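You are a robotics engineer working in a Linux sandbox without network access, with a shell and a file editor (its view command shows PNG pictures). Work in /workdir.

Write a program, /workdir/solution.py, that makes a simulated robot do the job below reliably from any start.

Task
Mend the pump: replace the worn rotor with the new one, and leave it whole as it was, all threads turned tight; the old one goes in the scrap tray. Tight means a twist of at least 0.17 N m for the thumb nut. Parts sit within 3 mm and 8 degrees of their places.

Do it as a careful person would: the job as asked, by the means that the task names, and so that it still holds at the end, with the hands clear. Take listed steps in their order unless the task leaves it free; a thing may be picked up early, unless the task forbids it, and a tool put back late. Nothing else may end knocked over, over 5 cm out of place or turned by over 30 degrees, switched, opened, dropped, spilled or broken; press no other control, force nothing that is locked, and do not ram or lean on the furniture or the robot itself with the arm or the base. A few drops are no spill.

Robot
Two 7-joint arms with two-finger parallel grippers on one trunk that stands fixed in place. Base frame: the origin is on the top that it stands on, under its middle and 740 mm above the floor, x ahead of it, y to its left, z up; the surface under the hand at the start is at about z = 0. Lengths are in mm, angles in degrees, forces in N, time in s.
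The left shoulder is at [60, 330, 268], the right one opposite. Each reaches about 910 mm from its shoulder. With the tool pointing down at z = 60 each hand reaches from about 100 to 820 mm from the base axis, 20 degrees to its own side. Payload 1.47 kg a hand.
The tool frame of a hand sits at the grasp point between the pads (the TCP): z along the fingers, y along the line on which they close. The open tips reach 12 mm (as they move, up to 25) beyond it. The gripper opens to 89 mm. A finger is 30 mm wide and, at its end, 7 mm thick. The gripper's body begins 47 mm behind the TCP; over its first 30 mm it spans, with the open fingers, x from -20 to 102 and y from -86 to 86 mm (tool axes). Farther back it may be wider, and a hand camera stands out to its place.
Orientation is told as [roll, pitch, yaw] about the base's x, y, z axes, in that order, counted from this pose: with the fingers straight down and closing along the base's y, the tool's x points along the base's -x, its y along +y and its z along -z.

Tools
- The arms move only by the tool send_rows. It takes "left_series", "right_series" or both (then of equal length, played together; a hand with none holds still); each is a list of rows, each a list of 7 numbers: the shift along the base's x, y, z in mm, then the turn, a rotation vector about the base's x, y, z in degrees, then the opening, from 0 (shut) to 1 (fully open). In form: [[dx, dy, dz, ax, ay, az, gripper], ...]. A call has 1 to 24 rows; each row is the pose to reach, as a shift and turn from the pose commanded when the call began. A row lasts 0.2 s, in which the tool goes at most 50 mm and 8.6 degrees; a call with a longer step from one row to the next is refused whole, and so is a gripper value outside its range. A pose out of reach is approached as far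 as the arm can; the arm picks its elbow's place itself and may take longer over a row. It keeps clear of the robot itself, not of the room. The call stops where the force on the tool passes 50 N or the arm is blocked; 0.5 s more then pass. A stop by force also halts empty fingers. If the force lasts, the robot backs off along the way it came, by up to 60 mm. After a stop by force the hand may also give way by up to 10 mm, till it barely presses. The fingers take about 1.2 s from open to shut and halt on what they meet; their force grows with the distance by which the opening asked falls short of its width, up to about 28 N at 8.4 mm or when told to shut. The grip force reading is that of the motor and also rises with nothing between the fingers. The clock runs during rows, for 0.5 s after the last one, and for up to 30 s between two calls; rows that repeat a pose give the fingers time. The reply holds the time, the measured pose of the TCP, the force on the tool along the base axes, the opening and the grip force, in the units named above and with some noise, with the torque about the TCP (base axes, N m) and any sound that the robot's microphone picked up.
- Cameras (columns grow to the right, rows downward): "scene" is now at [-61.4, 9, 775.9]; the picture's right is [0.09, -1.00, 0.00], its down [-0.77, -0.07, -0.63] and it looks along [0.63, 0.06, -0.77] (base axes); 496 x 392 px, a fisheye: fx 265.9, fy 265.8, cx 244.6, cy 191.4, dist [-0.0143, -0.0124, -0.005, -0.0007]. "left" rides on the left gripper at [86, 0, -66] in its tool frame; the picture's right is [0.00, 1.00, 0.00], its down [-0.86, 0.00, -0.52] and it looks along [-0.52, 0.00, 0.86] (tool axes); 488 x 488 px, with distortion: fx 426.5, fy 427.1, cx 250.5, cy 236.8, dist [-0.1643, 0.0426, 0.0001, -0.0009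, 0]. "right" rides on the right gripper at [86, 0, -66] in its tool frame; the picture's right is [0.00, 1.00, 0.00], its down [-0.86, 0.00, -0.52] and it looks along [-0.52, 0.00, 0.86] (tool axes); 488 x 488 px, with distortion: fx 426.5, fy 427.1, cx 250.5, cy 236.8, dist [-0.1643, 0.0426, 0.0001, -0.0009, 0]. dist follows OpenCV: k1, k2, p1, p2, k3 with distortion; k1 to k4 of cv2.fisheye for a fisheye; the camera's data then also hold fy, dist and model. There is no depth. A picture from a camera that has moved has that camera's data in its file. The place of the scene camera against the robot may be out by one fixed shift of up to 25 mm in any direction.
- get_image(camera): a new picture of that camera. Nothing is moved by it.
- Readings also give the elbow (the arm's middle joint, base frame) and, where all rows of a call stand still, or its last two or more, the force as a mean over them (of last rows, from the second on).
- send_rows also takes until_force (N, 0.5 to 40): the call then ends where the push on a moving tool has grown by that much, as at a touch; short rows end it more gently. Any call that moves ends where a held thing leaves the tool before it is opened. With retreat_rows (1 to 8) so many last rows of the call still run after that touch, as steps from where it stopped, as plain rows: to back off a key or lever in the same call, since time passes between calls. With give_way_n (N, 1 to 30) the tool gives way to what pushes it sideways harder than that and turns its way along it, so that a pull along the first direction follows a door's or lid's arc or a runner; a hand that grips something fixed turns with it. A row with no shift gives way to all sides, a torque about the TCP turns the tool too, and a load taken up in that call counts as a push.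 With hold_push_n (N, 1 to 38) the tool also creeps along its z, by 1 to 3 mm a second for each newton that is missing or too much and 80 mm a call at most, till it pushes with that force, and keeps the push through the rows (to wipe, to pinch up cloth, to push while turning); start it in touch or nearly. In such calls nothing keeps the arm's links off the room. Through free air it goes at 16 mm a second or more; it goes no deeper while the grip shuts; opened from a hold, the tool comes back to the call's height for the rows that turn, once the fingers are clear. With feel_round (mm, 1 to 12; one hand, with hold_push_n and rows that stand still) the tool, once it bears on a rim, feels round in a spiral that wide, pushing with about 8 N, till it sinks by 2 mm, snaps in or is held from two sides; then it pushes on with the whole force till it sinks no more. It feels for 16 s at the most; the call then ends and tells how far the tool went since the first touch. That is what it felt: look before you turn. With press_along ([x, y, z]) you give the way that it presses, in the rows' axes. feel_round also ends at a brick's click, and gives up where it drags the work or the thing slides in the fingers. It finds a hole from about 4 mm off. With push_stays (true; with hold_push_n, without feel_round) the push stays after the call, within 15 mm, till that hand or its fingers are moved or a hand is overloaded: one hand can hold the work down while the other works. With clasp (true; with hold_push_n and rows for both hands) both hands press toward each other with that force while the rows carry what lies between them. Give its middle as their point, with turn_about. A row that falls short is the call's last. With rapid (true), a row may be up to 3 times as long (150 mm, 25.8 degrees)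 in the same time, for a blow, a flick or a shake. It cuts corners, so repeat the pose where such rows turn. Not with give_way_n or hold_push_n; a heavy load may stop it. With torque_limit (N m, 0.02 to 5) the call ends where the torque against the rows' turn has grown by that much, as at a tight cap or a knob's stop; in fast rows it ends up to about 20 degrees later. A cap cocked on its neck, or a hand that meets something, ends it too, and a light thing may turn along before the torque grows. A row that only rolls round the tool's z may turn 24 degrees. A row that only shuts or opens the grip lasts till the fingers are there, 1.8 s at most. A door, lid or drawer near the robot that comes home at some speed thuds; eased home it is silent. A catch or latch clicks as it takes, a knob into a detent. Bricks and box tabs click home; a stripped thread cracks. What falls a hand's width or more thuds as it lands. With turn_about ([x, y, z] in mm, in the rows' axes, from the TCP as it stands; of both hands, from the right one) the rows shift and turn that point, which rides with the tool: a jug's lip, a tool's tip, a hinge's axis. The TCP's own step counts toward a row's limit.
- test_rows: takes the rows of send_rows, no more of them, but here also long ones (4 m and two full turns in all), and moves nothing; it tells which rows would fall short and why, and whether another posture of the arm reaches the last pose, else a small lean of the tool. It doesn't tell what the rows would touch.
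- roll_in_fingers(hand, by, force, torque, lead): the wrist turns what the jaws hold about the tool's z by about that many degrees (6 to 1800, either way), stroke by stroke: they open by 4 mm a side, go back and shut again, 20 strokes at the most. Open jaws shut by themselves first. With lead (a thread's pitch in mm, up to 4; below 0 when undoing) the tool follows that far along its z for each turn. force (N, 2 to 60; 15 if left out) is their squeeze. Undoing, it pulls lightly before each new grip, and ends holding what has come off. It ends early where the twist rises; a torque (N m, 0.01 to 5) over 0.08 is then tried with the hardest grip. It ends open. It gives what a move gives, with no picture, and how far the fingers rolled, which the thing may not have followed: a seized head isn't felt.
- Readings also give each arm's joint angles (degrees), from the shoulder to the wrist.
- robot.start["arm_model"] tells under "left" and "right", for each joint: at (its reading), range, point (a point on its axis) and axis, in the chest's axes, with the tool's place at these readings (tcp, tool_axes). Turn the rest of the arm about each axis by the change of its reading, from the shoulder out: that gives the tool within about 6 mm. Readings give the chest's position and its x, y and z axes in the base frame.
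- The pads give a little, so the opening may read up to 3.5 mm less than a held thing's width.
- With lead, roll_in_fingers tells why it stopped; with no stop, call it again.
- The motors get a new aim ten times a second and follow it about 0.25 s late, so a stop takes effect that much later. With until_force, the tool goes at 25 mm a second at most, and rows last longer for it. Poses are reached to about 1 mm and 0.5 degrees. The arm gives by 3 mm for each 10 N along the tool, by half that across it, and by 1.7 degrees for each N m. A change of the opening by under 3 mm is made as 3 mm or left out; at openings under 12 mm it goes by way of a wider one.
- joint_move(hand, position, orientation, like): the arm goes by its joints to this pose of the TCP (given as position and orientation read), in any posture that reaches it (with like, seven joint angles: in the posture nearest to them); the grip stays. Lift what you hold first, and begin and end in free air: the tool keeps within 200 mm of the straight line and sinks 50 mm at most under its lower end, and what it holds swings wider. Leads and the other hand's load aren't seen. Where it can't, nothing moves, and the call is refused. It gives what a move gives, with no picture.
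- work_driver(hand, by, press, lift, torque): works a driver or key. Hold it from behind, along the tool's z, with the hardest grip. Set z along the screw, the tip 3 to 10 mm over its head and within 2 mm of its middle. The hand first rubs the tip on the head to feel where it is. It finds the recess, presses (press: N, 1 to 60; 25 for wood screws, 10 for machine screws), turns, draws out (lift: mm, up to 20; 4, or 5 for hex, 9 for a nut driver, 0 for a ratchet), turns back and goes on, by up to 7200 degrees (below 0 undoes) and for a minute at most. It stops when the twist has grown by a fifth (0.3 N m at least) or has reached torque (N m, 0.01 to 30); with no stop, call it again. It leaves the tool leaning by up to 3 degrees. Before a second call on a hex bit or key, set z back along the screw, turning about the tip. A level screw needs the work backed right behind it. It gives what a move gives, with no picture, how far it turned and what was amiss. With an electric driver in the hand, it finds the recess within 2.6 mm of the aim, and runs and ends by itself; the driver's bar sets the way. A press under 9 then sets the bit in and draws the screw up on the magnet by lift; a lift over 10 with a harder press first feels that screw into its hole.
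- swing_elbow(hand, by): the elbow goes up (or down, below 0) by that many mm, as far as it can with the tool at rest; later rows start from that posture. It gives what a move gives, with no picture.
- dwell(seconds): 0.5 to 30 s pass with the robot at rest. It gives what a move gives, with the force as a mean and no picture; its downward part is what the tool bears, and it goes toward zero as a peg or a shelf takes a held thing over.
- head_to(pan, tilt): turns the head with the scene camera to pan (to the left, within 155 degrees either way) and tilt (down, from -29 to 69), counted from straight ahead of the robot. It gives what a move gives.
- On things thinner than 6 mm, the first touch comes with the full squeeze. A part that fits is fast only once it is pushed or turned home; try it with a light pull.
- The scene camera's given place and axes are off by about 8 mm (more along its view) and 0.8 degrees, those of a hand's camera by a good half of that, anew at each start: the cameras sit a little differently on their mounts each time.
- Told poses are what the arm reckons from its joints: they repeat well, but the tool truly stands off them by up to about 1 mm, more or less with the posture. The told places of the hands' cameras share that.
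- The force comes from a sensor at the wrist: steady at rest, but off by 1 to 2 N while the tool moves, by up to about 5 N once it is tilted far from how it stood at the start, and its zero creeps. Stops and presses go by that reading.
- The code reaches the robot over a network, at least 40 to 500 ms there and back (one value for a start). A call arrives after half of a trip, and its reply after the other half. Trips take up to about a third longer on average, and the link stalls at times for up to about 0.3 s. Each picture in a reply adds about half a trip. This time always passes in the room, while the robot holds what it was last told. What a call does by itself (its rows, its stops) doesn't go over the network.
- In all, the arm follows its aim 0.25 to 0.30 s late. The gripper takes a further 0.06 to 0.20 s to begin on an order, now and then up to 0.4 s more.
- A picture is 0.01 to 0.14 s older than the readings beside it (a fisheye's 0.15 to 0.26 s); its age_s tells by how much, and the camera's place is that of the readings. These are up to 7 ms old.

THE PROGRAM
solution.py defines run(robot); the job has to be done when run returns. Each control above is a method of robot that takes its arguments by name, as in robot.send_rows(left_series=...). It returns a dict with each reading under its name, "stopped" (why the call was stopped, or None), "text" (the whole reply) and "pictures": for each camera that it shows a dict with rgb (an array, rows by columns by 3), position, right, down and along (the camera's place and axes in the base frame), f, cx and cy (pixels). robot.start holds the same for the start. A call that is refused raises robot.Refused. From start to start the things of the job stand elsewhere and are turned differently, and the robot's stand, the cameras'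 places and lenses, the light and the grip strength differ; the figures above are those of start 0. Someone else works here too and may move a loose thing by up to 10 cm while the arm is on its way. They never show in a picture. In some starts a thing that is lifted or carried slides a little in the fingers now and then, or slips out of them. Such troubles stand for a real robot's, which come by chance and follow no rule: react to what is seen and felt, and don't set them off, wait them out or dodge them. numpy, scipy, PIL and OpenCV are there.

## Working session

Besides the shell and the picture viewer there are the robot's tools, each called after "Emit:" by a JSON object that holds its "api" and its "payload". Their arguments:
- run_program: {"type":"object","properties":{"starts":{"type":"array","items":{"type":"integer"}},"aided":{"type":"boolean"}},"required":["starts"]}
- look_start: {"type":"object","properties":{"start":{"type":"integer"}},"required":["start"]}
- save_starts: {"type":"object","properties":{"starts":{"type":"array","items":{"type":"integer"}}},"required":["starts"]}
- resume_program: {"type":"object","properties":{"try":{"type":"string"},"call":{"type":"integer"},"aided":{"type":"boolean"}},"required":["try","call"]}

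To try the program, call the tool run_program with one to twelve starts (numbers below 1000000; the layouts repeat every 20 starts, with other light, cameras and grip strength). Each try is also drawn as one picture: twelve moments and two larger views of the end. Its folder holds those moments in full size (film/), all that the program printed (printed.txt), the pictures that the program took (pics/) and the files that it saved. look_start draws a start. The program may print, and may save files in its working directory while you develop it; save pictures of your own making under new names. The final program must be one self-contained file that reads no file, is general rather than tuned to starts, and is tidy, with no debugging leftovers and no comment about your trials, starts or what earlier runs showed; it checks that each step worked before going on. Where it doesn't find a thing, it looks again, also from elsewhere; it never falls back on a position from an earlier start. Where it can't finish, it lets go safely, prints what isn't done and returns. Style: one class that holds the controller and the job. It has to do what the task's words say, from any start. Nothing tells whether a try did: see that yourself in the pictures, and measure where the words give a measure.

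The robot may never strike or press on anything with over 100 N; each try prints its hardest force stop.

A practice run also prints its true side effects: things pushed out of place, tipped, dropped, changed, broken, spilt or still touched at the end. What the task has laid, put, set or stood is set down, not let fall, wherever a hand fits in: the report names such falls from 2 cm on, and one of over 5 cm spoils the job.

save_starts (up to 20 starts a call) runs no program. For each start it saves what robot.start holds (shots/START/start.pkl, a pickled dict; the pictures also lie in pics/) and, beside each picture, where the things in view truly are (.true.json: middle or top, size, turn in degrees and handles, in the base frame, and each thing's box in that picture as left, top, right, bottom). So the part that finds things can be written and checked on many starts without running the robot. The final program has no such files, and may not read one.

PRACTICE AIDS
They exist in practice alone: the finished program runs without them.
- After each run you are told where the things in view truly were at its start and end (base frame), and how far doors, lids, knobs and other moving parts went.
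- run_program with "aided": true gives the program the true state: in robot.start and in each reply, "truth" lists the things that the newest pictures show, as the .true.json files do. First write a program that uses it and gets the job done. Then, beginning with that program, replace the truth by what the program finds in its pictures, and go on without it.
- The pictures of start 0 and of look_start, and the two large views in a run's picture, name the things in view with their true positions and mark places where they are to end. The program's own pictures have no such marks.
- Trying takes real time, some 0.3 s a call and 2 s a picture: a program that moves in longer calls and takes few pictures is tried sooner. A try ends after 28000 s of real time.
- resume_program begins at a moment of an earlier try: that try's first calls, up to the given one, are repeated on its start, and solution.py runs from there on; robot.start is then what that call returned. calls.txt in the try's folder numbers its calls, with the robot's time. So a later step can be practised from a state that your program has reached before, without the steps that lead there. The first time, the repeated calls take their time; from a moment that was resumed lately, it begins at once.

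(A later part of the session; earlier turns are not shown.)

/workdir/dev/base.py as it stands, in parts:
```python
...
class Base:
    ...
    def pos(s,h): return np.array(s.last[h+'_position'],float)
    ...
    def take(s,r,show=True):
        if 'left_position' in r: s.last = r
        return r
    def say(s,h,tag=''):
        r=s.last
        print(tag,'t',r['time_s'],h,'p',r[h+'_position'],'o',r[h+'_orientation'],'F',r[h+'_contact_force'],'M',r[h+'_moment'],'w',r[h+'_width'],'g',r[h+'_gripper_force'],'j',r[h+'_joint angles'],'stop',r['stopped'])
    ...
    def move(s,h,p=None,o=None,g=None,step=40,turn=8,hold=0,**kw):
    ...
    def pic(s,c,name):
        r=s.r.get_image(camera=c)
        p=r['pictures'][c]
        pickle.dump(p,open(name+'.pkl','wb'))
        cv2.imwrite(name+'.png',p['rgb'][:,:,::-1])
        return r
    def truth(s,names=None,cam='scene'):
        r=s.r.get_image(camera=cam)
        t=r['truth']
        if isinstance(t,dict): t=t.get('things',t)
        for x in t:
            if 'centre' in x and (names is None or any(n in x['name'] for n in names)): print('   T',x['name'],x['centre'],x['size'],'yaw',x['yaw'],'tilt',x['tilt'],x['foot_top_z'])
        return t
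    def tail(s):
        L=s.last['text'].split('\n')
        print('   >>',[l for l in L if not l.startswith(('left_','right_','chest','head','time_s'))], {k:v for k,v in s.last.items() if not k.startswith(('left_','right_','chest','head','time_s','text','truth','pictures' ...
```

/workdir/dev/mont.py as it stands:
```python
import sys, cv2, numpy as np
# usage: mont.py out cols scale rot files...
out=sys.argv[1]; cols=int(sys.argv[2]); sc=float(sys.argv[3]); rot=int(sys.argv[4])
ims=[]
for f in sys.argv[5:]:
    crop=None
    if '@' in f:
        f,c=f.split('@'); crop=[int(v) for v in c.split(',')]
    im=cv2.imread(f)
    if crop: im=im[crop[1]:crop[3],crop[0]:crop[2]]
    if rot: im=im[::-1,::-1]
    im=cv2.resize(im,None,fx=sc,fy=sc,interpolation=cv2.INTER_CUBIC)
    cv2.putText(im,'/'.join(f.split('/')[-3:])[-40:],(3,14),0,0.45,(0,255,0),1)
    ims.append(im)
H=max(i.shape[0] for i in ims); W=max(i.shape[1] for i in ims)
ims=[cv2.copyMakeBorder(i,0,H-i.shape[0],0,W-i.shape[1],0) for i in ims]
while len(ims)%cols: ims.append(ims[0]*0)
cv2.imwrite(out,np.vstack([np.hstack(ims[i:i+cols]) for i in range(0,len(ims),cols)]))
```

Emit:
{"api": "run_program", "payload": {"starts": [0], "aided": true}}

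```text
start 0: the program ran to its end; ended at 238 s after 25 calls; force stops 0; side effects: dp nut1 is still touched; picture: runs/004_start0/film.png
truly, at the start (base frame, mm): new rotor middle [305.0, -200.0, 18.0], turned 78.0 degrees; pump cover middle [310.0, 0.0, 87.0], turned -90.0 degrees; thumb nut middle [310.0, 52.0, 89.0], turned -90.0 degrees; thumb nut middle [310.0, -52.0, 89.0], turned -90.0 degrees; worn rotor middle [310.0, 0.0, 74.0], turned -90.0 degrees; scrap tray top [290.0, 250.0, 4.0], turned -90.0 degrees; leaflet middle [530.0, 28.0, 133.0], turned -95.0 degrees; scrap tray middle [290.0, 250.0, 14.0], turned -90.0 degrees
truly, at the end (base frame, mm): new rotor middle [305.0, -200.0, 18.0], turned 78.0 degrees; pump cover middle [310.0, 0.0, 87.0], turned -90.0 degrees; thumb nut middle [310.0, 52.0, 89.0], turned -90.0 degrees; thumb nut middle [309.0, -53.0, 129.0], turned 160.0 degrees; worn rotor middle [310.0, 0.0, 74.0], turned -90.0 degrees; scrap tray top [290.0, 250.0, 4.0], turned -90.0 degrees; leaflet middle [530.0, 28.0, 133.0], turned -95.0 degrees; scrap tray middle [290.0, 250.0, 14.0], turned -90.0 degrees
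M [-0.06, -0.01, 0.0] w 37.4 g 0.1 j [36.3, -7.7, 12.2, 146.6, 1.2, 40.7, -87.8] stop None
   >> ['fingers rolled: -360.0', 'strokes: 3'] {'fingers rolled': -360.0, 'strokes': 3}
   T thumb nut [310.0, 52.0, 89.0] [25.0, 25.0, 19.0] yaw -90.0 tilt 0 [79.0, 98.0]
   T thumb nut [310.0, -52.0, 91.0] [25.0, 25.0, 19.0] yaw -90.0 tilt 0 [81.0, 100.0]
 t 145.8 right p [309.3, -51.7, 111.9] o [1.0, -0.8, -45.0] F [0.1, 0.5, 0.0] M [-0.08, 0.0, 0.0] w 37.4 g 0.0 j [34.9, -8.4, 13.7, 147.2, 1.7, 40.0, -87.8] stop None
   >> ['fingers rolled: -360.0', 'strokes: 3'] {'fingers rolled': -360.0, 'strokes': 3}
   T thumb nut [310.0, 52.0, 89.0] [25.0, 25.0, 19.0] yaw -90.0 tilt 0 [79.0, 98.0]
   T thumb nut [310.0, -52.0, 92.0] [25.0, 25.0, 19.0] yaw -90.0 tilt 0 [82.0, 101.0]
 t 180.5 right p [309.4, -52.1, 112.2] o [1.8, -0.6, -44.5] F [-0.1, 0.2, -0.1] M [-0.03, -0.02, -0.01] w 37.4 g 0.0 j [34.2, -9.0, 14.3, 148.0, 2.4, 39.0, -89.0] stop None
   >> ['fingers rolled: -360.0', 'strokes: 3'] {'fingers rolled': -360.0, 'strokes': 3}
   T thumb nut [310.0, 52.0, 89.0] [25.0, 25.0, 19.0] yaw -90.0 tilt 0 [79.0, 98.0]
   T thumb nut [310.0, -52.0, 92.0] [25.0, 25.0, 19.0] yaw -89.0 tilt 0 [83.0, 102.0]
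 t 214.4 right p [309.8, -52.7, 112.9] o [2.1, -0.4, -44.2] F [0.2, 0.3, 0.4] M [-0.04, 0.01, 0.0] w 37.4 g 0.0 j [34.5, -9.3, 14.0, 148.3, 2.8, 38.7, -89.7] stop None
   >> ['fingers rolled: -360.0', 'strokes: 3'] {'fingers rolled': -360.0, 'strokes': 3}
   T thumb nut [310.0, 52.0, 89.0] [25.0, 25.0, 19.0] yaw -90.0 tilt 0 [79.0, 98.0]
   T thumb nut [310.0, -52.0, 93.0] [25.0, 25.0, 19.0] yaw -89.0 tilt 0 [84.0, 103.0]
 t 233.6 right p [308.8, -52.5, 118.4] o [0.3, -2.3, 25.5] F [0.1, 0.2, -0.1] M [-0.03, 0.01, -0.01] w 24.2 g 27.8 j [41.4, -10.1, 7.0, 148.1, 1.0, 39.6, -158.0] stop it has come off its thread and is still held
   >> ['fingers rolled: -250.0', 'strokes: 2', 'stopped: it has come off its thread and is still held'] {'fingers rolled': -250.0, 'strokes': 2}
   T thumb nut [310.0, 52.0, 89.0] [25.0, 25.0, 19.0] yaw -90.0 tilt 0 [79.0, 98.0]
   T thumb nut [309.0, -52.0, 98.0] [25.0, 25.0, 19.0] yaw 160.0 tilt 4 [88.0, 109.0]
 t 237.3 right p [308.8, -53.1, 149.0] o [0.3, -2.3, 25.5] F [-0.1, 0.0, -0.4] M [0.0, -0.03, 0.0] w 24.2 g 27.9 j [41.6, -13.9, 6.7, 146.0, 1.5, 45.6, -158.4] stop None
   T thumb nut [310.0, 52.0, 89.0] [25.0, 25.0, 19.0] yaw -90.0 tilt 0 [79.0, 98.0]
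   T thumb nut [309.0, -53.0, 129.0] [25.0, 25.0, 19.0] yaw 160.0 tilt 4 [118.0, 139.0]
```

```bash
cd /workdir; R=runs/004_start0; cut -c1-250 $R/printed.txt | head -22; python3 dev/mont.py dev/a.png 4 1 0 $R/n[0-3].png
```

```text
[{'name': 'new rotor', 'centre': [305.0, -200.0, 18.0], 'size': [46.0, 46.0, 36.0], 'yaw': 78.0, 'tilt': 0, 'foot_top_z': [0.0, 36.0]}, {'name': 'pump cover', 'centre': [310.0, 0.0, 87.0], 'size': [132.0, 78.0, 25.0], 'yaw': -90.0, 'tilt': 0, 'foot_t
 t 3.9 right p [309.8, -51.8, 160.1] o [-0.1, -0.1, -44.9] F [-0.5, 0.0, 0.0] M [0.0, -0.07, -0.01] w 40.6 g 0.0 j [56.4, -13.3, -8.1, 142.7, -2.5, 50.6, -85.0] stop None
 t 6.3 right p [310.3, -52.6, 108.5] o [0.0, 0.0, -44.8] F [-0.1, 0.0, 0.0] M [0.01, -0.02, 0.0] w 40.6 g 0.1 j [56.1, -7.1, -8.2, 146.5, -1.6, 40.5, -86.0] stop None
 t 8.4 right p [310.3, -52.4, 108.8] o [0.1, 0.0, -45.3] F [-0.2, 0.0, 0.4] M [0.02, -0.03, 0.0] w 24.2 g 28.2 j [56.1, -7.2, -8.2, 146.5, -1.6, 40.5, -85.6] stop None
   T thumb nut [310.0, 52.0, 88.0] [25.0, 25.0, 19.0] yaw -90.0 tilt 0 [79.0, 98.0]
   T thumb nut [310.0, -52.0, 89.0] [25.0, 25.0, 19.0] yaw -90.0 tilt 0 [79.0, 98.0]
 t 42.6 right p [309.7, -51.6, 110.3] o [-0.1, 0.0, -45.2] F [-0.5, 0.0, 0.3] M [0.0, -0.08, 0.0] w 37.4 g 0.0 j [45.3, -7.2, 2.8, 146.2, 0.5, 41.0, -87.0] stop None
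   >> ['fingers rolled: -360.0', 'strokes: 3'] {'fingers rolled': -360.0, 'strokes': 3}
   T thumb nut [310.0, 52.0, 89.0] [25.0, 25.0, 19.0] yaw -90.0 tilt 0 [79.0, 98.0]
   T thumb nut [310.0, -52.0, 89.0] [25.0, 25.0, 19.0] yaw -90.0 tilt 0 [80.0, 99.0]
 t 77.3 right p [310.0, -51.9, 110.6] o [-0.2, -0.4, -45.4] F [0.1, 0.3, -0.3] M [-0.05, 0.01, 0.0] w 37.4 g 0.0 j [39.1, -7.3, 9.2, 146.1, 1.1, 41.2, -87.3] stop None
   >> ['fingers rolled: -360.0', 'strokes: 3'] {'fingers rolled': -360.0, 'strokes': 3}
   T thumb nut [310.0, 52.0, 89.0] [25.0, 25.0, 19.0] yaw -90.0 tilt 0 [79.0, 98.0]
   T thumb nut [310.0, -52.0, 90.0] [25.0, 25.0, 19.0] yaw -91.0 tilt 0 [81.0, 100.0]
 t 111.5 right p [310.2, -52.3, 111.0] o [0.3, -0.8, -44.8] F [0.0, 0.4, -0.1] M [-0.06, -0.01, 0.0] w 37.4 g 0.1 j [36.3, -7.7, 12.2, 146.6, 1.2, 40.7, -87.8] stop None
   >> ['fingers rolled: -360.0', 'strokes: 3'] {'fingers rolled': -360.0, 'strokes': 3}
   T thumb nut [310.0, 52.0, 89.0] [25.0, 25.0, 19.0] yaw -90.0 tilt 0 [79.0, 98.0]
   T thumb nut [310.0, -52.0, 91.0] [25.0, 25.0, 19.0] yaw -90.0 tilt 0 [81.0, 100.0]
 t 145.8 right p [309.3, -51.7, 111.9] o [1.0, -0.8, -45.0] F [0.1, 0.5, 0.0] M [-0.08, 0.0, 0.0] w 37.4 g 0.0 j [34.9, -8.4, 13.7, 147.2, 1.7, 40.0, -87.8] stop None
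   >> ['fingers rolled: -360.0', 'strokes: 3'] {'fingers rolled': -360.0, 'strokes': 3}
   T thumb nut [310.0, 52.0, 89.0] [25.0, 25.0, 19.0] yaw -90.0 tilt 0 [79.0, 98.0]
   T thumb nut [310.0, -52.0, 92.0] [25.0, 25.0, 19.0] yaw -90.0 tilt 0 [82.0, 101.0]
```

View /workdir/dev/a.png

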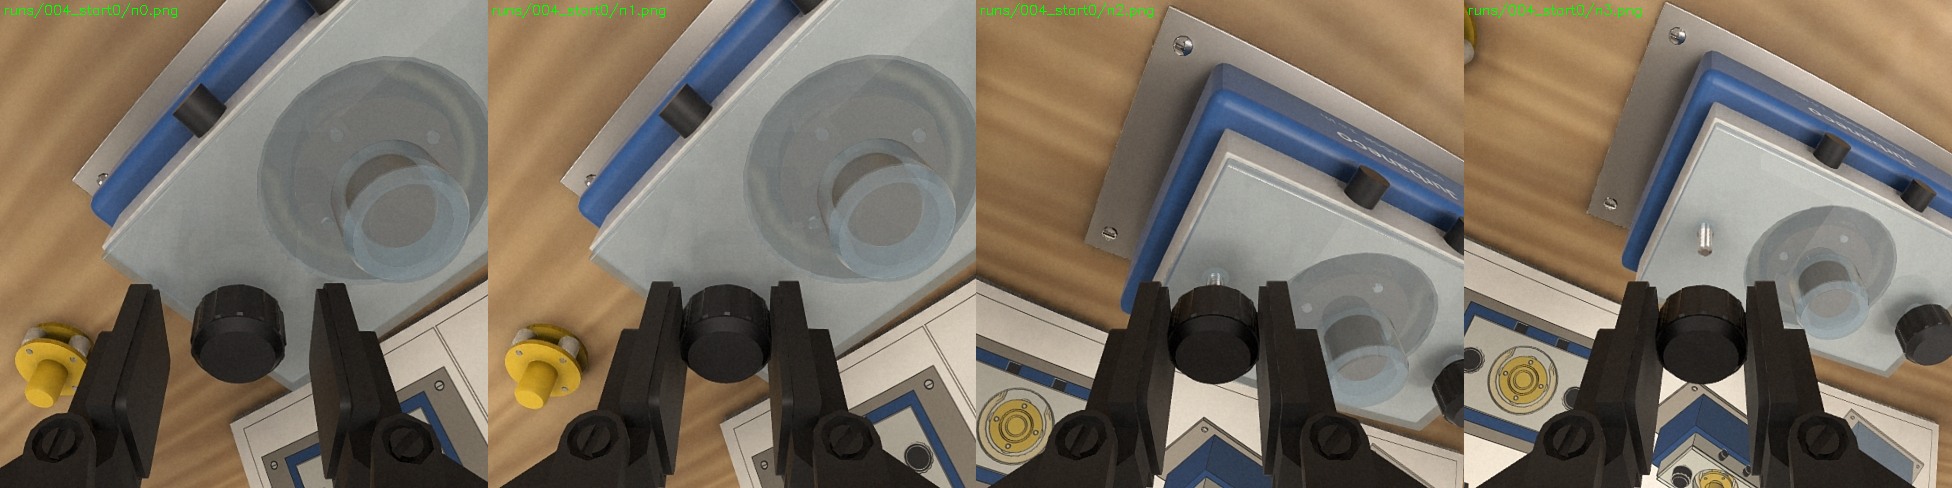

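```bash
cd /workdir; cat > dev/e3.py <<'EOF'
def run(robot):
    b=Base(robot)
    h='right'
    b.move('left',[300,430,330])
    def fine(p,o,**kw):
        b.move(h,p,o,**kw); b.move(h,p,o,**kw)
    def put(p,o,zt):
        b.move(h,[*p,b.pos(h)[2]],o); b.move(h,[*p,zt+10],o)
        b.move(h,[*p,zt-10],o,step=1.5,until_force=3); b.say(h,'put')
        b.move(h,g=0.5); b.move(h,[*p,zt+50]); b.say(h)
    for k,y in enumerate((-52,52)):
        o=[0,0,-90]
        b.move(h,[b.pos(h)[0],b.pos(h)[1],160])
        b.move(h,[310,y,160],o,g=0.45); b.say(h)
        fine([310,y,109],o,g=0.45,step=10); b.say(h)
        for i in range(4):
            b.take(robot.roll_in_fingers(hand=h,by=-1440,lead=-0.8,force=20)); b.say(h); b.tail()
            b.truth(['nut'],h)
            if b.last[h+'_width']<26: break
            fine([310,y,b.pos(h)[2]],o)
        b.pic(h,'n%d_off'%k)
        b.move(h,b.pos(h)+[0,0,30],step=3,until_force=8); b.say(h); b.pic(h,'n%d_up'%k)
        b.move(h,None,o)
        b.truth(['nut'],h)
        put([180,-60+k*60],o,30)
        b.pic(h,'n%d_table'%k); b.truth(['nut'],h)
    b.move(h,[b.pos(h)[0],b.pos(h)[1],160])
    o=[0,0,0]
    fine([310,0,150],o,g=1); b.pic(h,'nonuts')
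    fine([310,0,108],o,g=0.5,step=10); b.pic(h,'c0'); b.move(h,g=0); b.say(h,'cover'); b.pic(h,'c1')
    for i in range(4):
        b.move(h,b.pos(h)+[0,0,8],step=2,until_force=15); b.say(h)
    b.pic(h,'c2'); b.truth(['cover'],h)
    put([300,-290],o,34); b.pic(h,'c3'); b.truth(['cover'],h)
    b.move(h,[300,-290,160],g=1); b.pic(h,'c4')
    fine([310,0,150],o,g=1); b.pic(h,'nocover')
    fine([310,0,102],o,g=0.4,step=10); b.pic(h,'w0'); b.move(h,g=0); b.say(h,'worn'); b.pic(h,'w1')
    for i in range(8):
        b.move(h,b.pos(h)+[0,0,4],step=2,until_force=25); b.say(h)
    b.move(h,b.pos(h)+[0,0,20]);b.pic(h,'w2'); b.truth(['rotor'],h)
    put([290,250],o,50); b.pic(h,'w3'); b.truth(['rotor'],h)
    b.move(h,[290,250,160],g=1); b.pic(h,'w4')
    fine([310,0,150],o,g=1); b.pic(h,'empty0')
    fine([330,0,125],[0,25,0],g=1); b.pic(h,'empty1')
    fine([300,0,115],[0,-10,0],g=1); b.pic(h,'empty2')
    fine([310,0,150],[0,0,-90],g=1); b.pic(h,'empty3')
EOF
cat dev/base.py dev/e3.py > solution.py
```

```text
(no output)
```

Emit:
{"api": "run_program", "payload": {"starts": [0], "aided": true}}

```text
start 0: the program ran to its end; ended at 504 s after 117 calls; force stops 0; side effects: none; picture: runs/005_start0/film.png
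truly, at the start (base frame, mm): new rotor middle [305.0, -200.0, 18.0], turned 78.0 degrees; pump cover middle [310.0, 0.0, 87.0], turned -90.0 degrees; thumb nut middle [310.0, 52.0, 89.0], turned -90.0 degrees; thumb nut middle [310.0, -52.0, 89.0], turned -90.0 degrees; worn rotor middle [310.0, 0.0, 74.0], turned -90.0 degrees; scrap tray top [290.0, 250.0, 4.0], turned -90.0 degrees; leaflet middle [530.0, 28.0, 133.0], turned -95.0 degrees; scrap tray middle [290.0, 250.0, 14.0], turned -90.0 degrees
truly, at the end (base frame, mm): new rotor middle [305.0, -200.0, 18.0], turned 78.0 degrees; pump cover middle [301.0, -289.0, 13.0], turned -90.0 degrees; thumb nut middle [299.0, -237.0, 15.0], turned -62.0 degrees; thumb nut middle [299.0, -341.0, 15.0], turned 57.0 degrees; worn rotor middle [291.0, 250.0, 22.0], turned -89.0 degrees; scrap tray top [290.0, 250.0, 4.0], turned -90.0 degrees; leaflet middle [530.0, 28.0, 133.0], turned -95.0 degrees; scrap tray middle [290.0, 250.0, 14.0], turned -90.0 degrees
 j [17.7, -32.5, -10.5, 172.2, -8.9, 40.2, -164.3] stop None
   T pump cover [301.0, -289.0, 13.0] [132.0, 78.0, 25.0] yaw -90.0 tilt 0 [0.0, 25.0]
worn t 464.8 right p [309.5, 0.2, 102.2] o [0.0, -0.1, -0.2] F [-0.1, 0.7, 1.0] M [-0.11, -0.02, 0.0] w 17.9 g 27.4 j [35.9, 0.9, 17.1, 138.8, -0.5, 40.2, -126.4] stop None
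 t 466.5 right p [309.2, -0.0, 106.2] o [0.0, -0.1, -0.2] F [0.1, 0.9, 0.2] M [-0.12, 0.0, 0.0] w 17.9 g 27.7 j [35.9, 0.3, 17.1, 138.7, -0.2, 40.9, -126.7] stop None
 t 467.7 right p [310.0, -0.1, 110.2] o [0.0, 0.0, -0.3] F [0.4, 0.6, 0.9] M [-0.08, 0.04, 0.0] w 17.9 g 27.7 j [35.8, -0.1, 17.0, 138.4, 0.0, 41.7, -126.9] stop None
 t 468.9 right p [309.8, -0.0, 114.5] o [0.0, -0.1, -0.2] F [0.1, 0.8, 0.3] M [-0.11, 0.01, 0.01] w 17.9 g 27.8 j [35.8, -0.7, 17.1, 138.2, 0.2, 42.4, -127.1] stop None
 t 470.2 right p [309.7, -0.2, 118.5] o [0.0, -0.1, -0.2] F [0.1, 0.6, 0.5] M [-0.08, 0.0, 0.0] w 17.9 g 28.1 j [35.8, -1.2, 17.1, 138.0, 0.5, 43.1, -127.2] stop None
 t 471.4 right p [309.7, -0.2, 122.5] o [0.0, -0.1, -0.2] F [-0.1, 0.5, 0.4] M [-0.07, -0.02, 0.0] w 17.9 g 28.1 j [35.8, -1.7, 17.1, 137.8, 0.7, 43.8, -127.4] stop None
 t 472.7 right p [309.3, 0.8, 126.7] o [0.1, -0.1, -0.2] F [0.1, 0.5, 0.3] M [-0.07, 0.01, 0.0] w 17.9 g 27.8 j [35.8, -2.1, 17.1, 137.4, 0.8, 44.5, -127.4] stop None
 t 473.9 right p [309.7, -0.1, 130.1] o [0.0, -0.1, -0.2] F [0.1, 0.8, 0.4] M [-0.1, 0.0, 0.0] w 17.9 g 28.0 j [35.8, -2.6, 17.1, 137.3, 1.0, 45.1, -127.6] stop None
 t 475.1 right p [309.9, -0.3, 134.0] o [0.0, -0.1, -0.2] F [0.1, 0.5, 0.6] M [-0.07, 0.01, 0.0] w 17.9 g 27.5 j [35.8, -3.1, 17.0, 137.0, 1.2, 45.9, -127.8] stop None
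   T new rotor [305.0, -200.0, 18.0] [46.0, 46.0, 36.0] yaw 78.0 tilt 0 [0.0, 36.0]
   T worn rotor [310.0, 0.0, 126.0] [46.0, 46.0, 36.0] yaw -90.0 tilt 0 [108.0, 144.0]
put t 483.5 right p [290.3, 250.2, 50.1] o [-0.2, 0.0, 0.3] F [-0.3, 0.4, 1.0] M [-0.06, -0.03, 0.0] w 17.9 g 27.2 j [52.7, 43.7, 20.3, 86.7, -17.6, 52.9, -101.7] stop stopped in row 10 (right hand): the force on the tool changed by as much as was asked; the commanded pose now lies on the row's line, as far along as the tool got
 t 486.4 right p [290.4, 249.3, 99.8] o [-0.2, 0.0, 0.2] F [0.4, 1.0, 0.6] M [-0.14, 0.04, 0.0] w 44.9 g 0.2 j [51.8, 39.3, 21.9, 85.6, -16.2, 58.4, -102.5] stop None
   T new rotor [305.0, -200.0, 18.0] [46.0, 46.0, 36.0] yaw 78.0 tilt 0 [0.0, 36.0]
   T worn rotor [291.0, 250.0, 22.0] [46.0, 46.0, 36.0] yaw -89.0 tilt 0 [4.0, 40.0]
```

```bash
cd /workdir; R=$(ls -d runs/* | tail -1); sed 's/ j \[.*\] stop/ stop/' $R/printed.txt | cut -c1-220
```

```text
 t 7.5 right p [310.2, -51.3, 160.3] o [-0.1, -0.3, -90.2] F [-0.4, 0.3, 0.5] M [-0.04, -0.07, 0.0] w 40.6 g 0.0 stop None
 t 10.6 right p [309.8, -51.6, 109.5] o [0.3, 0.2, -90.0] F [-0.3, 0.0, -0.1] M [-0.01, -0.04, 0.0] w 40.6 g 0.0 stop None
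 t 75.9 right p [310.2, -51.8, 110.6] o [-0.5, -0.1, 20.3] F [-0.1, 0.2, 0.0] M [-0.03, -0.02, 0.0] w 37.8 g 0.1 stop None
   >> ['fingers rolled: -830.0', 'strokes: 6'] {'fingers rolled': -830.0, 'strokes': 6}
   T thumb nut [310.0, 52.0, 89.0] [25.0, 25.0, 19.0] yaw -90.0 tilt 0 [79.0, 98.0]
   T thumb nut [310.0, -52.0, 90.0] [25.0, 25.0, 19.0] yaw 20.0 tilt 0 [81.0, 100.0]
 t 145.7 right p [309.7, -52.1, 113.3] o [-0.2, 0.5, 19.9] F [0.1, 0.6, 0.0] M [-0.09, 0.01, -0.01] w 37.4 g 0.1 stop None
   >> ['fingers rolled: -830.0', 'strokes: 6'] {'fingers rolled': -830.0, 'strokes': 6}
   T thumb nut [310.0, 52.0, 89.0] [25.0, 25.0, 19.0] yaw -90.0 tilt 0 [79.0, 98.0]
   T thumb nut [310.0, -52.0, 92.0] [25.0, 25.0, 19.0] yaw 126.0 tilt 0 [83.0, 102.0]
 t 200.5 right p [310.2, -51.9, 120.1] o [-0.3, 0.0, 19.7] F [0.0, 0.2, 0.3] M [-0.04, -0.02, 0.0] w 25.0 g 28.1 stop it has come off its thread and is still held
   >> ['fingers rolled: -650.0', 'strokes: 5', 'stopped: it has come off its thread and is still held'] {'fingers rolled': -650.0, 'strokes': 5}
   T thumb nut [310.0, 52.0, 89.0] [25.0, 25.0, 19.0] yaw -90.0 tilt 0 [79.0, 98.0]
   T thumb nut [310.0, -52.0, 98.0] [25.0, 25.0, 19.0] yaw 56.0 tilt 0 [89.0, 108.0]
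 t 204.6 right p [310.3, -52.3, 149.7] o [-0.3, 0.0, 19.7] F [0.3, 0.4, 0.2] M [-0.06, 0.03, 0.0] w 39.8 g 0.1 stop None
   T thumb nut [310.0, 52.0, 89.0] [25.0, 25.0, 19.0] yaw -90.0 tilt 0 [79.0, 98.0]
   T thumb nut [310.0, -52.0, 93.0] [25.0, 25.0, 19.0] yaw 58.0 tilt 0 [84.0, 103.0]
put t 215.7 right p [180.1, -60.2, 24.2] o [-0.1, 0.2, -90.0] F [-0.2, -0.2, 1.1] M [-0.09, -0.02, -0.02] w 39.8 g 0.0 stop stopped in row 13 (right hand): the force on the tool changed by as much as was asked; the comma
 t 218.5 right p [179.6, -60.4, 79.6] o [0.0, 0.4, -89.6] F [0.4, 0.0, 0.2] M [0.0, 0.05, 0.0] w 44.9 g 0.0 stop None
   T thumb nut [310.0, 52.0, 89.0] [25.0, 25.0, 19.0] yaw -90.0 tilt 0 [79.0, 98.0]
   T thumb nut [310.0, -52.0, 93.0] [25.0, 25.0, 19.0] yaw 58.0 tilt 0 [84.0, 103.0]
 t 222.9 right p [310.7, 51.6, 159.1] o [-0.2, -0.3, -89.9] F [0.1, 0.2, 0.0] M [-0.03, 0.01, 0.0] w 39.8 g 0.0 stop None
 t 226.0 right p [310.3, 51.7, 109.2] o [0.2, 0.2, -89.9] F [0.0, -0.1, 0.3] M [0.02, -0.02, 0.0] w 39.8 g 0.0 stop None
 t 291.4 right p [309.7, 52.2, 110.7] o [-0.7, 0.5, 39.2] F [0.1, 0.4, -0.2] M [-0.05, 0.01, 0.0] w 37.8 g 0.1 stop None
   >> ['fingers rolled: -850.0', 'strokes: 6'] {'fingers rolled': -850.0, 'strokes': 6}
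   T thumb nut [310.0, 52.0, 90.0] [25.0, 25.0, 19.0] yaw 39.0 tilt 0 [81.0, 100.0]
   T thumb nut [310.0, -52.0, 93.0] [25.0, 25.0, 19.0] yaw 58.0 tilt 0 [84.0, 103.0]
 t 362.4 right p [309.8, 51.5, 112.9] o [0.8, 0.4, 39.1] F [0.2, 0.3, 0.7] M [-0.03, 0.03, 0.01] w 37.4 g 0.1 stop None
   >> ['fingers rolled: -850.0', 'strokes: 6'] {'fingers rolled': -850.0, 'strokes': 6}
   T thumb nut [310.0, 52.0, 92.0] [25.0, 25.0, 19.0] yaw 172.0 tilt 0 [83.0, 102.0]
   T thumb nut [310.0, -52.0, 93.0] [25.0, 25.0, 19.0] yaw 58.0 tilt 0 [84.0, 103.0]
 t 404.1 right p [309.3, 51.6, 119.0] o [0.0, -0.2, 39.8] F [0.3, 0.9, 0.5] M [-0.13, 0.03, 0.0] w 24.6 g 28.1 stop it has come off its thread and is still held
   >> ['fingers rolled: -490.0', 'strokes: 4', 'stopped: it has come off its thread and is still held'] {'fingers rolled': -490.0, 'strokes': 4}
   T thumb nut [310.0, 52.0, 98.0] [25.0, 25.0, 19.0] yaw -60.0 tilt 0 [89.0, 108.0]
   T thumb nut [310.0, -52.0, 93.0] [25.0, 25.0, 19.0] yaw 58.0 tilt 0 [84.0, 103.0]
 t 407.9 right p [309.1, 52.0, 149.7] o [-0.1, -0.3, 39.8] F [0.3, 0.7, 0.2] M [-0.09, 0.03, 0.01] w 39.8 g 0.0 stop None
   T thumb nut [310.0, 52.0, 93.0] [25.0, 25.0, 19.0] yaw -62.0 tilt 0 [84.0, 103.0]
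   T thumb nut [310.0, -52.0, 93.0] [25.0, 25.0, 19.0] yaw 58.0 tilt 0 [84.0, 103.0]
put t 419.4 right p [180.2, -0.2, 24.1] o [-0.1, -0.1, -90.2] F [-0.3, 0.4, 1.1] M [-0.1, -0.05, 0.01] w 39.8 g 0.0 stop stopped in row 13 (right hand): the force on the tool changed by as much as was asked; the commande
 t 421.9 right p [179.6, -0.4, 79.7] o [0.0, 0.0, -90.2] F [-0.1, 0.7, 0.4] M [-0.09, -0.03, 0.01] w 44.5 g 0.1 stop None
   T thumb nut [310.0, 52.0, 93.0] [25.0, 25.0, 19.0] yaw -62.0 tilt 0 [84.0, 103.0]
   T thumb nut [310.0, -52.0, 93.0] [25.0, 25.0, 19.0] yaw 58.0 tilt 0 [84.0, 103.0]
cover t 433.8 right p [309.3, -0.2, 107.9] o [0.0, 0.0, 0.3] F [0.1, 0.9, 0.2] M [-0.05, 0.01, -0.01] w 28.1 g 27.7 stop None
 t 435.9 right p [309.9, -0.9, 113.4] o [0.4, 0.0, 0.3] F [-0.7, 0.5, -1.7] M [-0.01, -0.06, -0.01] w 28.1 g 28.7 stop None
 t 437.5 right p [310.1, -0.6, 124.5] o [0.0, 0.0, 0.3] F [0.3, 0.7, -0.3] M [-0.09, 0.02, 0.0] w 28.1 g 27.8 stop None
 t 439.1 right p [309.9, -0.1, 133.1] o [0.0, 0.0, 0.3] F [0.3, 0.6, -0.7] M [-0.09, 0.04, 0.0] w 28.1 g 27.6 stop None
 t 440.8 right p [309.7, -0.2, 140.1] o [0.0, 0.0, 0.3] F [0.1, 0.7, -0.5] M [-0.1, 0.01, 0.01] w 28.1 g 27.3 stop None
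   T pump cover [310.0, 0.0, 118.0] [132.0, 78.0, 25.0] yaw -90.0 tilt 0 [106.0, 131.0]
put t 448.4 right p [300.1, -289.5, 34.2] o [-0.1, 0.1, -0.1] F [0.5, 0.9, 0.9] M [-0.03, 0.03, -0.01] w 28.1 g 27.3 stop stopped in row 9 (right hand): the force on the tool changed by as much as was asked; the commande
 t 451.2 right p [299.9, -290.2, 83.6] o [-0.1, 0.0, -0.1] F [0.0, 0.6, 0.6] M [-0.09, 0.0, 0.01] w 44.1 g 0.0 stop None
   T pump cover [301.0, -289.0, 13.0] [132.0, 78.0, 25.0] yaw -90.0 tilt 0 [0.0, 25.0]
worn t 464.8 right p [309.5, 0.2, 102.2] o [0.0, -0.1, -0.2] F [-0.1, 0.7, 1.0] M [-0.11, -0.02, 0.0] w 17.9 g 27.4 stop None
 t 466.5 right p [309.2, -0.0, 106.2] o [0.0, -0.1, -0.2] F [0.1, 0.9, 0.2] M [-0.12, 0.0, 0.0] w 17.9 g 27.7 stop None
 t 467.7 right p [310.0, -0.1, 110.2] o [0.0, 0.0, -0.3] F [0.4, 0.6, 0.9] M [-0.08, 0.04, 0.0] w 17.9 g 27.7 stop None
 t 468.9 right p [309.8, -0.0, 114.5] o [0.0, -0.1, -0.2] F [0.1, 0.8, 0.3] M [-0.11, 0.01, 0.01] w 17.9 g 27.8 stop None
 t 470.2 right p [309.7, -0.2, 118.5] o [0.0, -0.1, -0.2] F [0.1, 0.6, 0.5] M [-0.08, 0.0, 0.0] w 17.9 g 28.1 stop None
 t 471.4 right p [309.7, -0.2, 122.5] o [0.0, -0.1, -0.2] F [-0.1, 0.5, 0.4] M [-0.07, -0.02, 0.0] w 17.9 g 28.1 stop None
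 t 472.7 right p [309.3, 0.8, 126.7] o [0.1, -0.1, -0.2] F [0.1, 0.5, 0.3] M [-0.07, 0.01, 0.0] w 17.9 g 27.8 stop None
 t 473.9 right p [309.7, -0.1, 130.1] o [0.0, -0.1, -0.2] F [0.1, 0.8, 0.4] M [-0.1, 0.0, 0.0] w 17.9 g 28.0 stop None
 t 475.1 right p [309.9, -0.3, 134.0] o [0.0, -0.1, -0.2] F [0.1, 0.5, 0.6] M [-0.07, 0.01, 0.0] w 17.9 g 27.5 stop None
   T new rotor [305.0, -200.0, 18.0] [46.0, 46.0, 36.0] yaw 78.0 tilt 0 [0.0, 36.0]
   T worn rotor [310.0, 0.0, 126.0] [46.0, 46.0, 36.0] yaw -90.0 tilt 0 [108.0, 144.0]
put t 483.5 right p [290.3, 250.2, 50.1] o [-0.2, 0.0, 0.3] F [-0.3, 0.4, 1.0] M [-0.06, -0.03, 0.0] w 17.9 g 27.2 stop stopped in row 10 (right hand): the force on the tool changed by as much as was asked; the commanded
 t 486.4 right p [290.4, 249.3, 99.8] o [-0.2, 0.0, 0.2] F [0.4, 1.0, 0.6] M [-0.14, 0.04, 0.0] w 44.9 g 0.2 stop None
   T new rotor [305.0, -200.0, 18.0] [46.0, 46.0, 36.0] yaw 78.0 tilt 0 [0.0, 36.0]
   T worn rotor [291.0, 250.0, 22.0] [46.0, 46.0, 36.0] yaw -89.0 tilt 0 [4.0, 40.0]
```

```bash
cd /workdir; R=runs/005_start0; python3 dev/mont.py dev/a.png 4 1 0 $R/c1.png $R/c2.png $R/c4.png $R/nocover.png $R/w1.png $R/w2.png $R/w3.png $R/w4.png $R/empty[0-3].png; ls -la --time-style=full-iso runs/00[345]_start0/{solution.py,film.png,printed.txt}; ls -la --time-style=full-iso $R/pics | awk '{print $7,$9}' | grep png | head -40
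```

```text
-rw-r--r-- 1 agent agent 1162697 1970-01-01 00:00:00.000000000 +0000 runs/003_start0/film.png
-rw-r--r-- 1 agent agent    8795 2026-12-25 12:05:08.011553899 +0000 runs/003_start0/printed.txt
-rw-r--r-- 1 agent agent    3374 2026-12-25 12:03:45.045008024 +0000 runs/003_start0/solution.py
-rw-r--r-- 1 agent agent 1094290 1970-01-01 00:00:00.000000000 +0000 runs/004_start0/film.png
-rw-r--r-- 1 agent agent    5145 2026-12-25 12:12:49.656644671 +0000 runs/004_start0/printed.txt
-rw-r--r-- 1 agent agent    3052 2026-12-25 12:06:52.204126688 +0000 runs/004_start0/solution.py
-rw-r--r-- 1 agent agent 1202837 1970-01-01 00:00:00.000000000 +0000 runs/005_start0/film.png
-rw-r--r-- 1 agent agent    9320 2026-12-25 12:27:49.820677572 +0000 runs/005_start0/printed.txt
-rw-r--r-- 1 agent agent    4561 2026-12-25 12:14:37.323028705 +0000 runs/005_start0/solution.py
00:00:00.000000000 000_left.png
00:00:00.000000000 000_right.png
00:00:00.000000000 000_scene.png
00:00:00.000000000 009_right.png
00:00:00.000000000 015_right.png
00:00:00.000000000 020_right.png
00:00:00.000000000 021_right.png
00:00:00.000000000 023_right.png
00:00:00.000000000 025_right.png
00:00:00.000000000 032_right.png
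00:00:00.000000000 033_right.png
00:00:00.000000000 041_right.png
00:00:00.000000000 046_right.png
00:00:00.000000000 051_right.png
00:00:00.000000000 052_right.png
00:00:00.000000000 054_right.png
00:00:00.000000000 056_right.png
00:00:00.000000000 062_right.png
00:00:00.000000000 063_right.png
00:00:00.000000000 068_right.png
00:00:00.000000000 071_right.png
00:00:00.000000000 073_right.png
00:00:00.000000000 078_right.png
00:00:00.000000000 079_right.png
00:00:00.000000000 086_right.png
00:00:00.000000000 087_right.png
00:00:00.000000000 089_right.png
00:00:00.000000000 092_right.png
00:00:00.000000000 095_right.png
00:00:00.000000000 097_right.png
00:00:00.000000000 108_right.png
00:00:00.000000000 109_right.png
00:00:00.000000000 115_right.png
00:00:00.000000000 116_right.png
00:00:00.000000000 118_right.png
00:00:00.000000000 121_right.png
00:00:00.000000000 124_right.png
00:00:00.000000000 128_right.png
00:00:00.000000000 131_right.png
```

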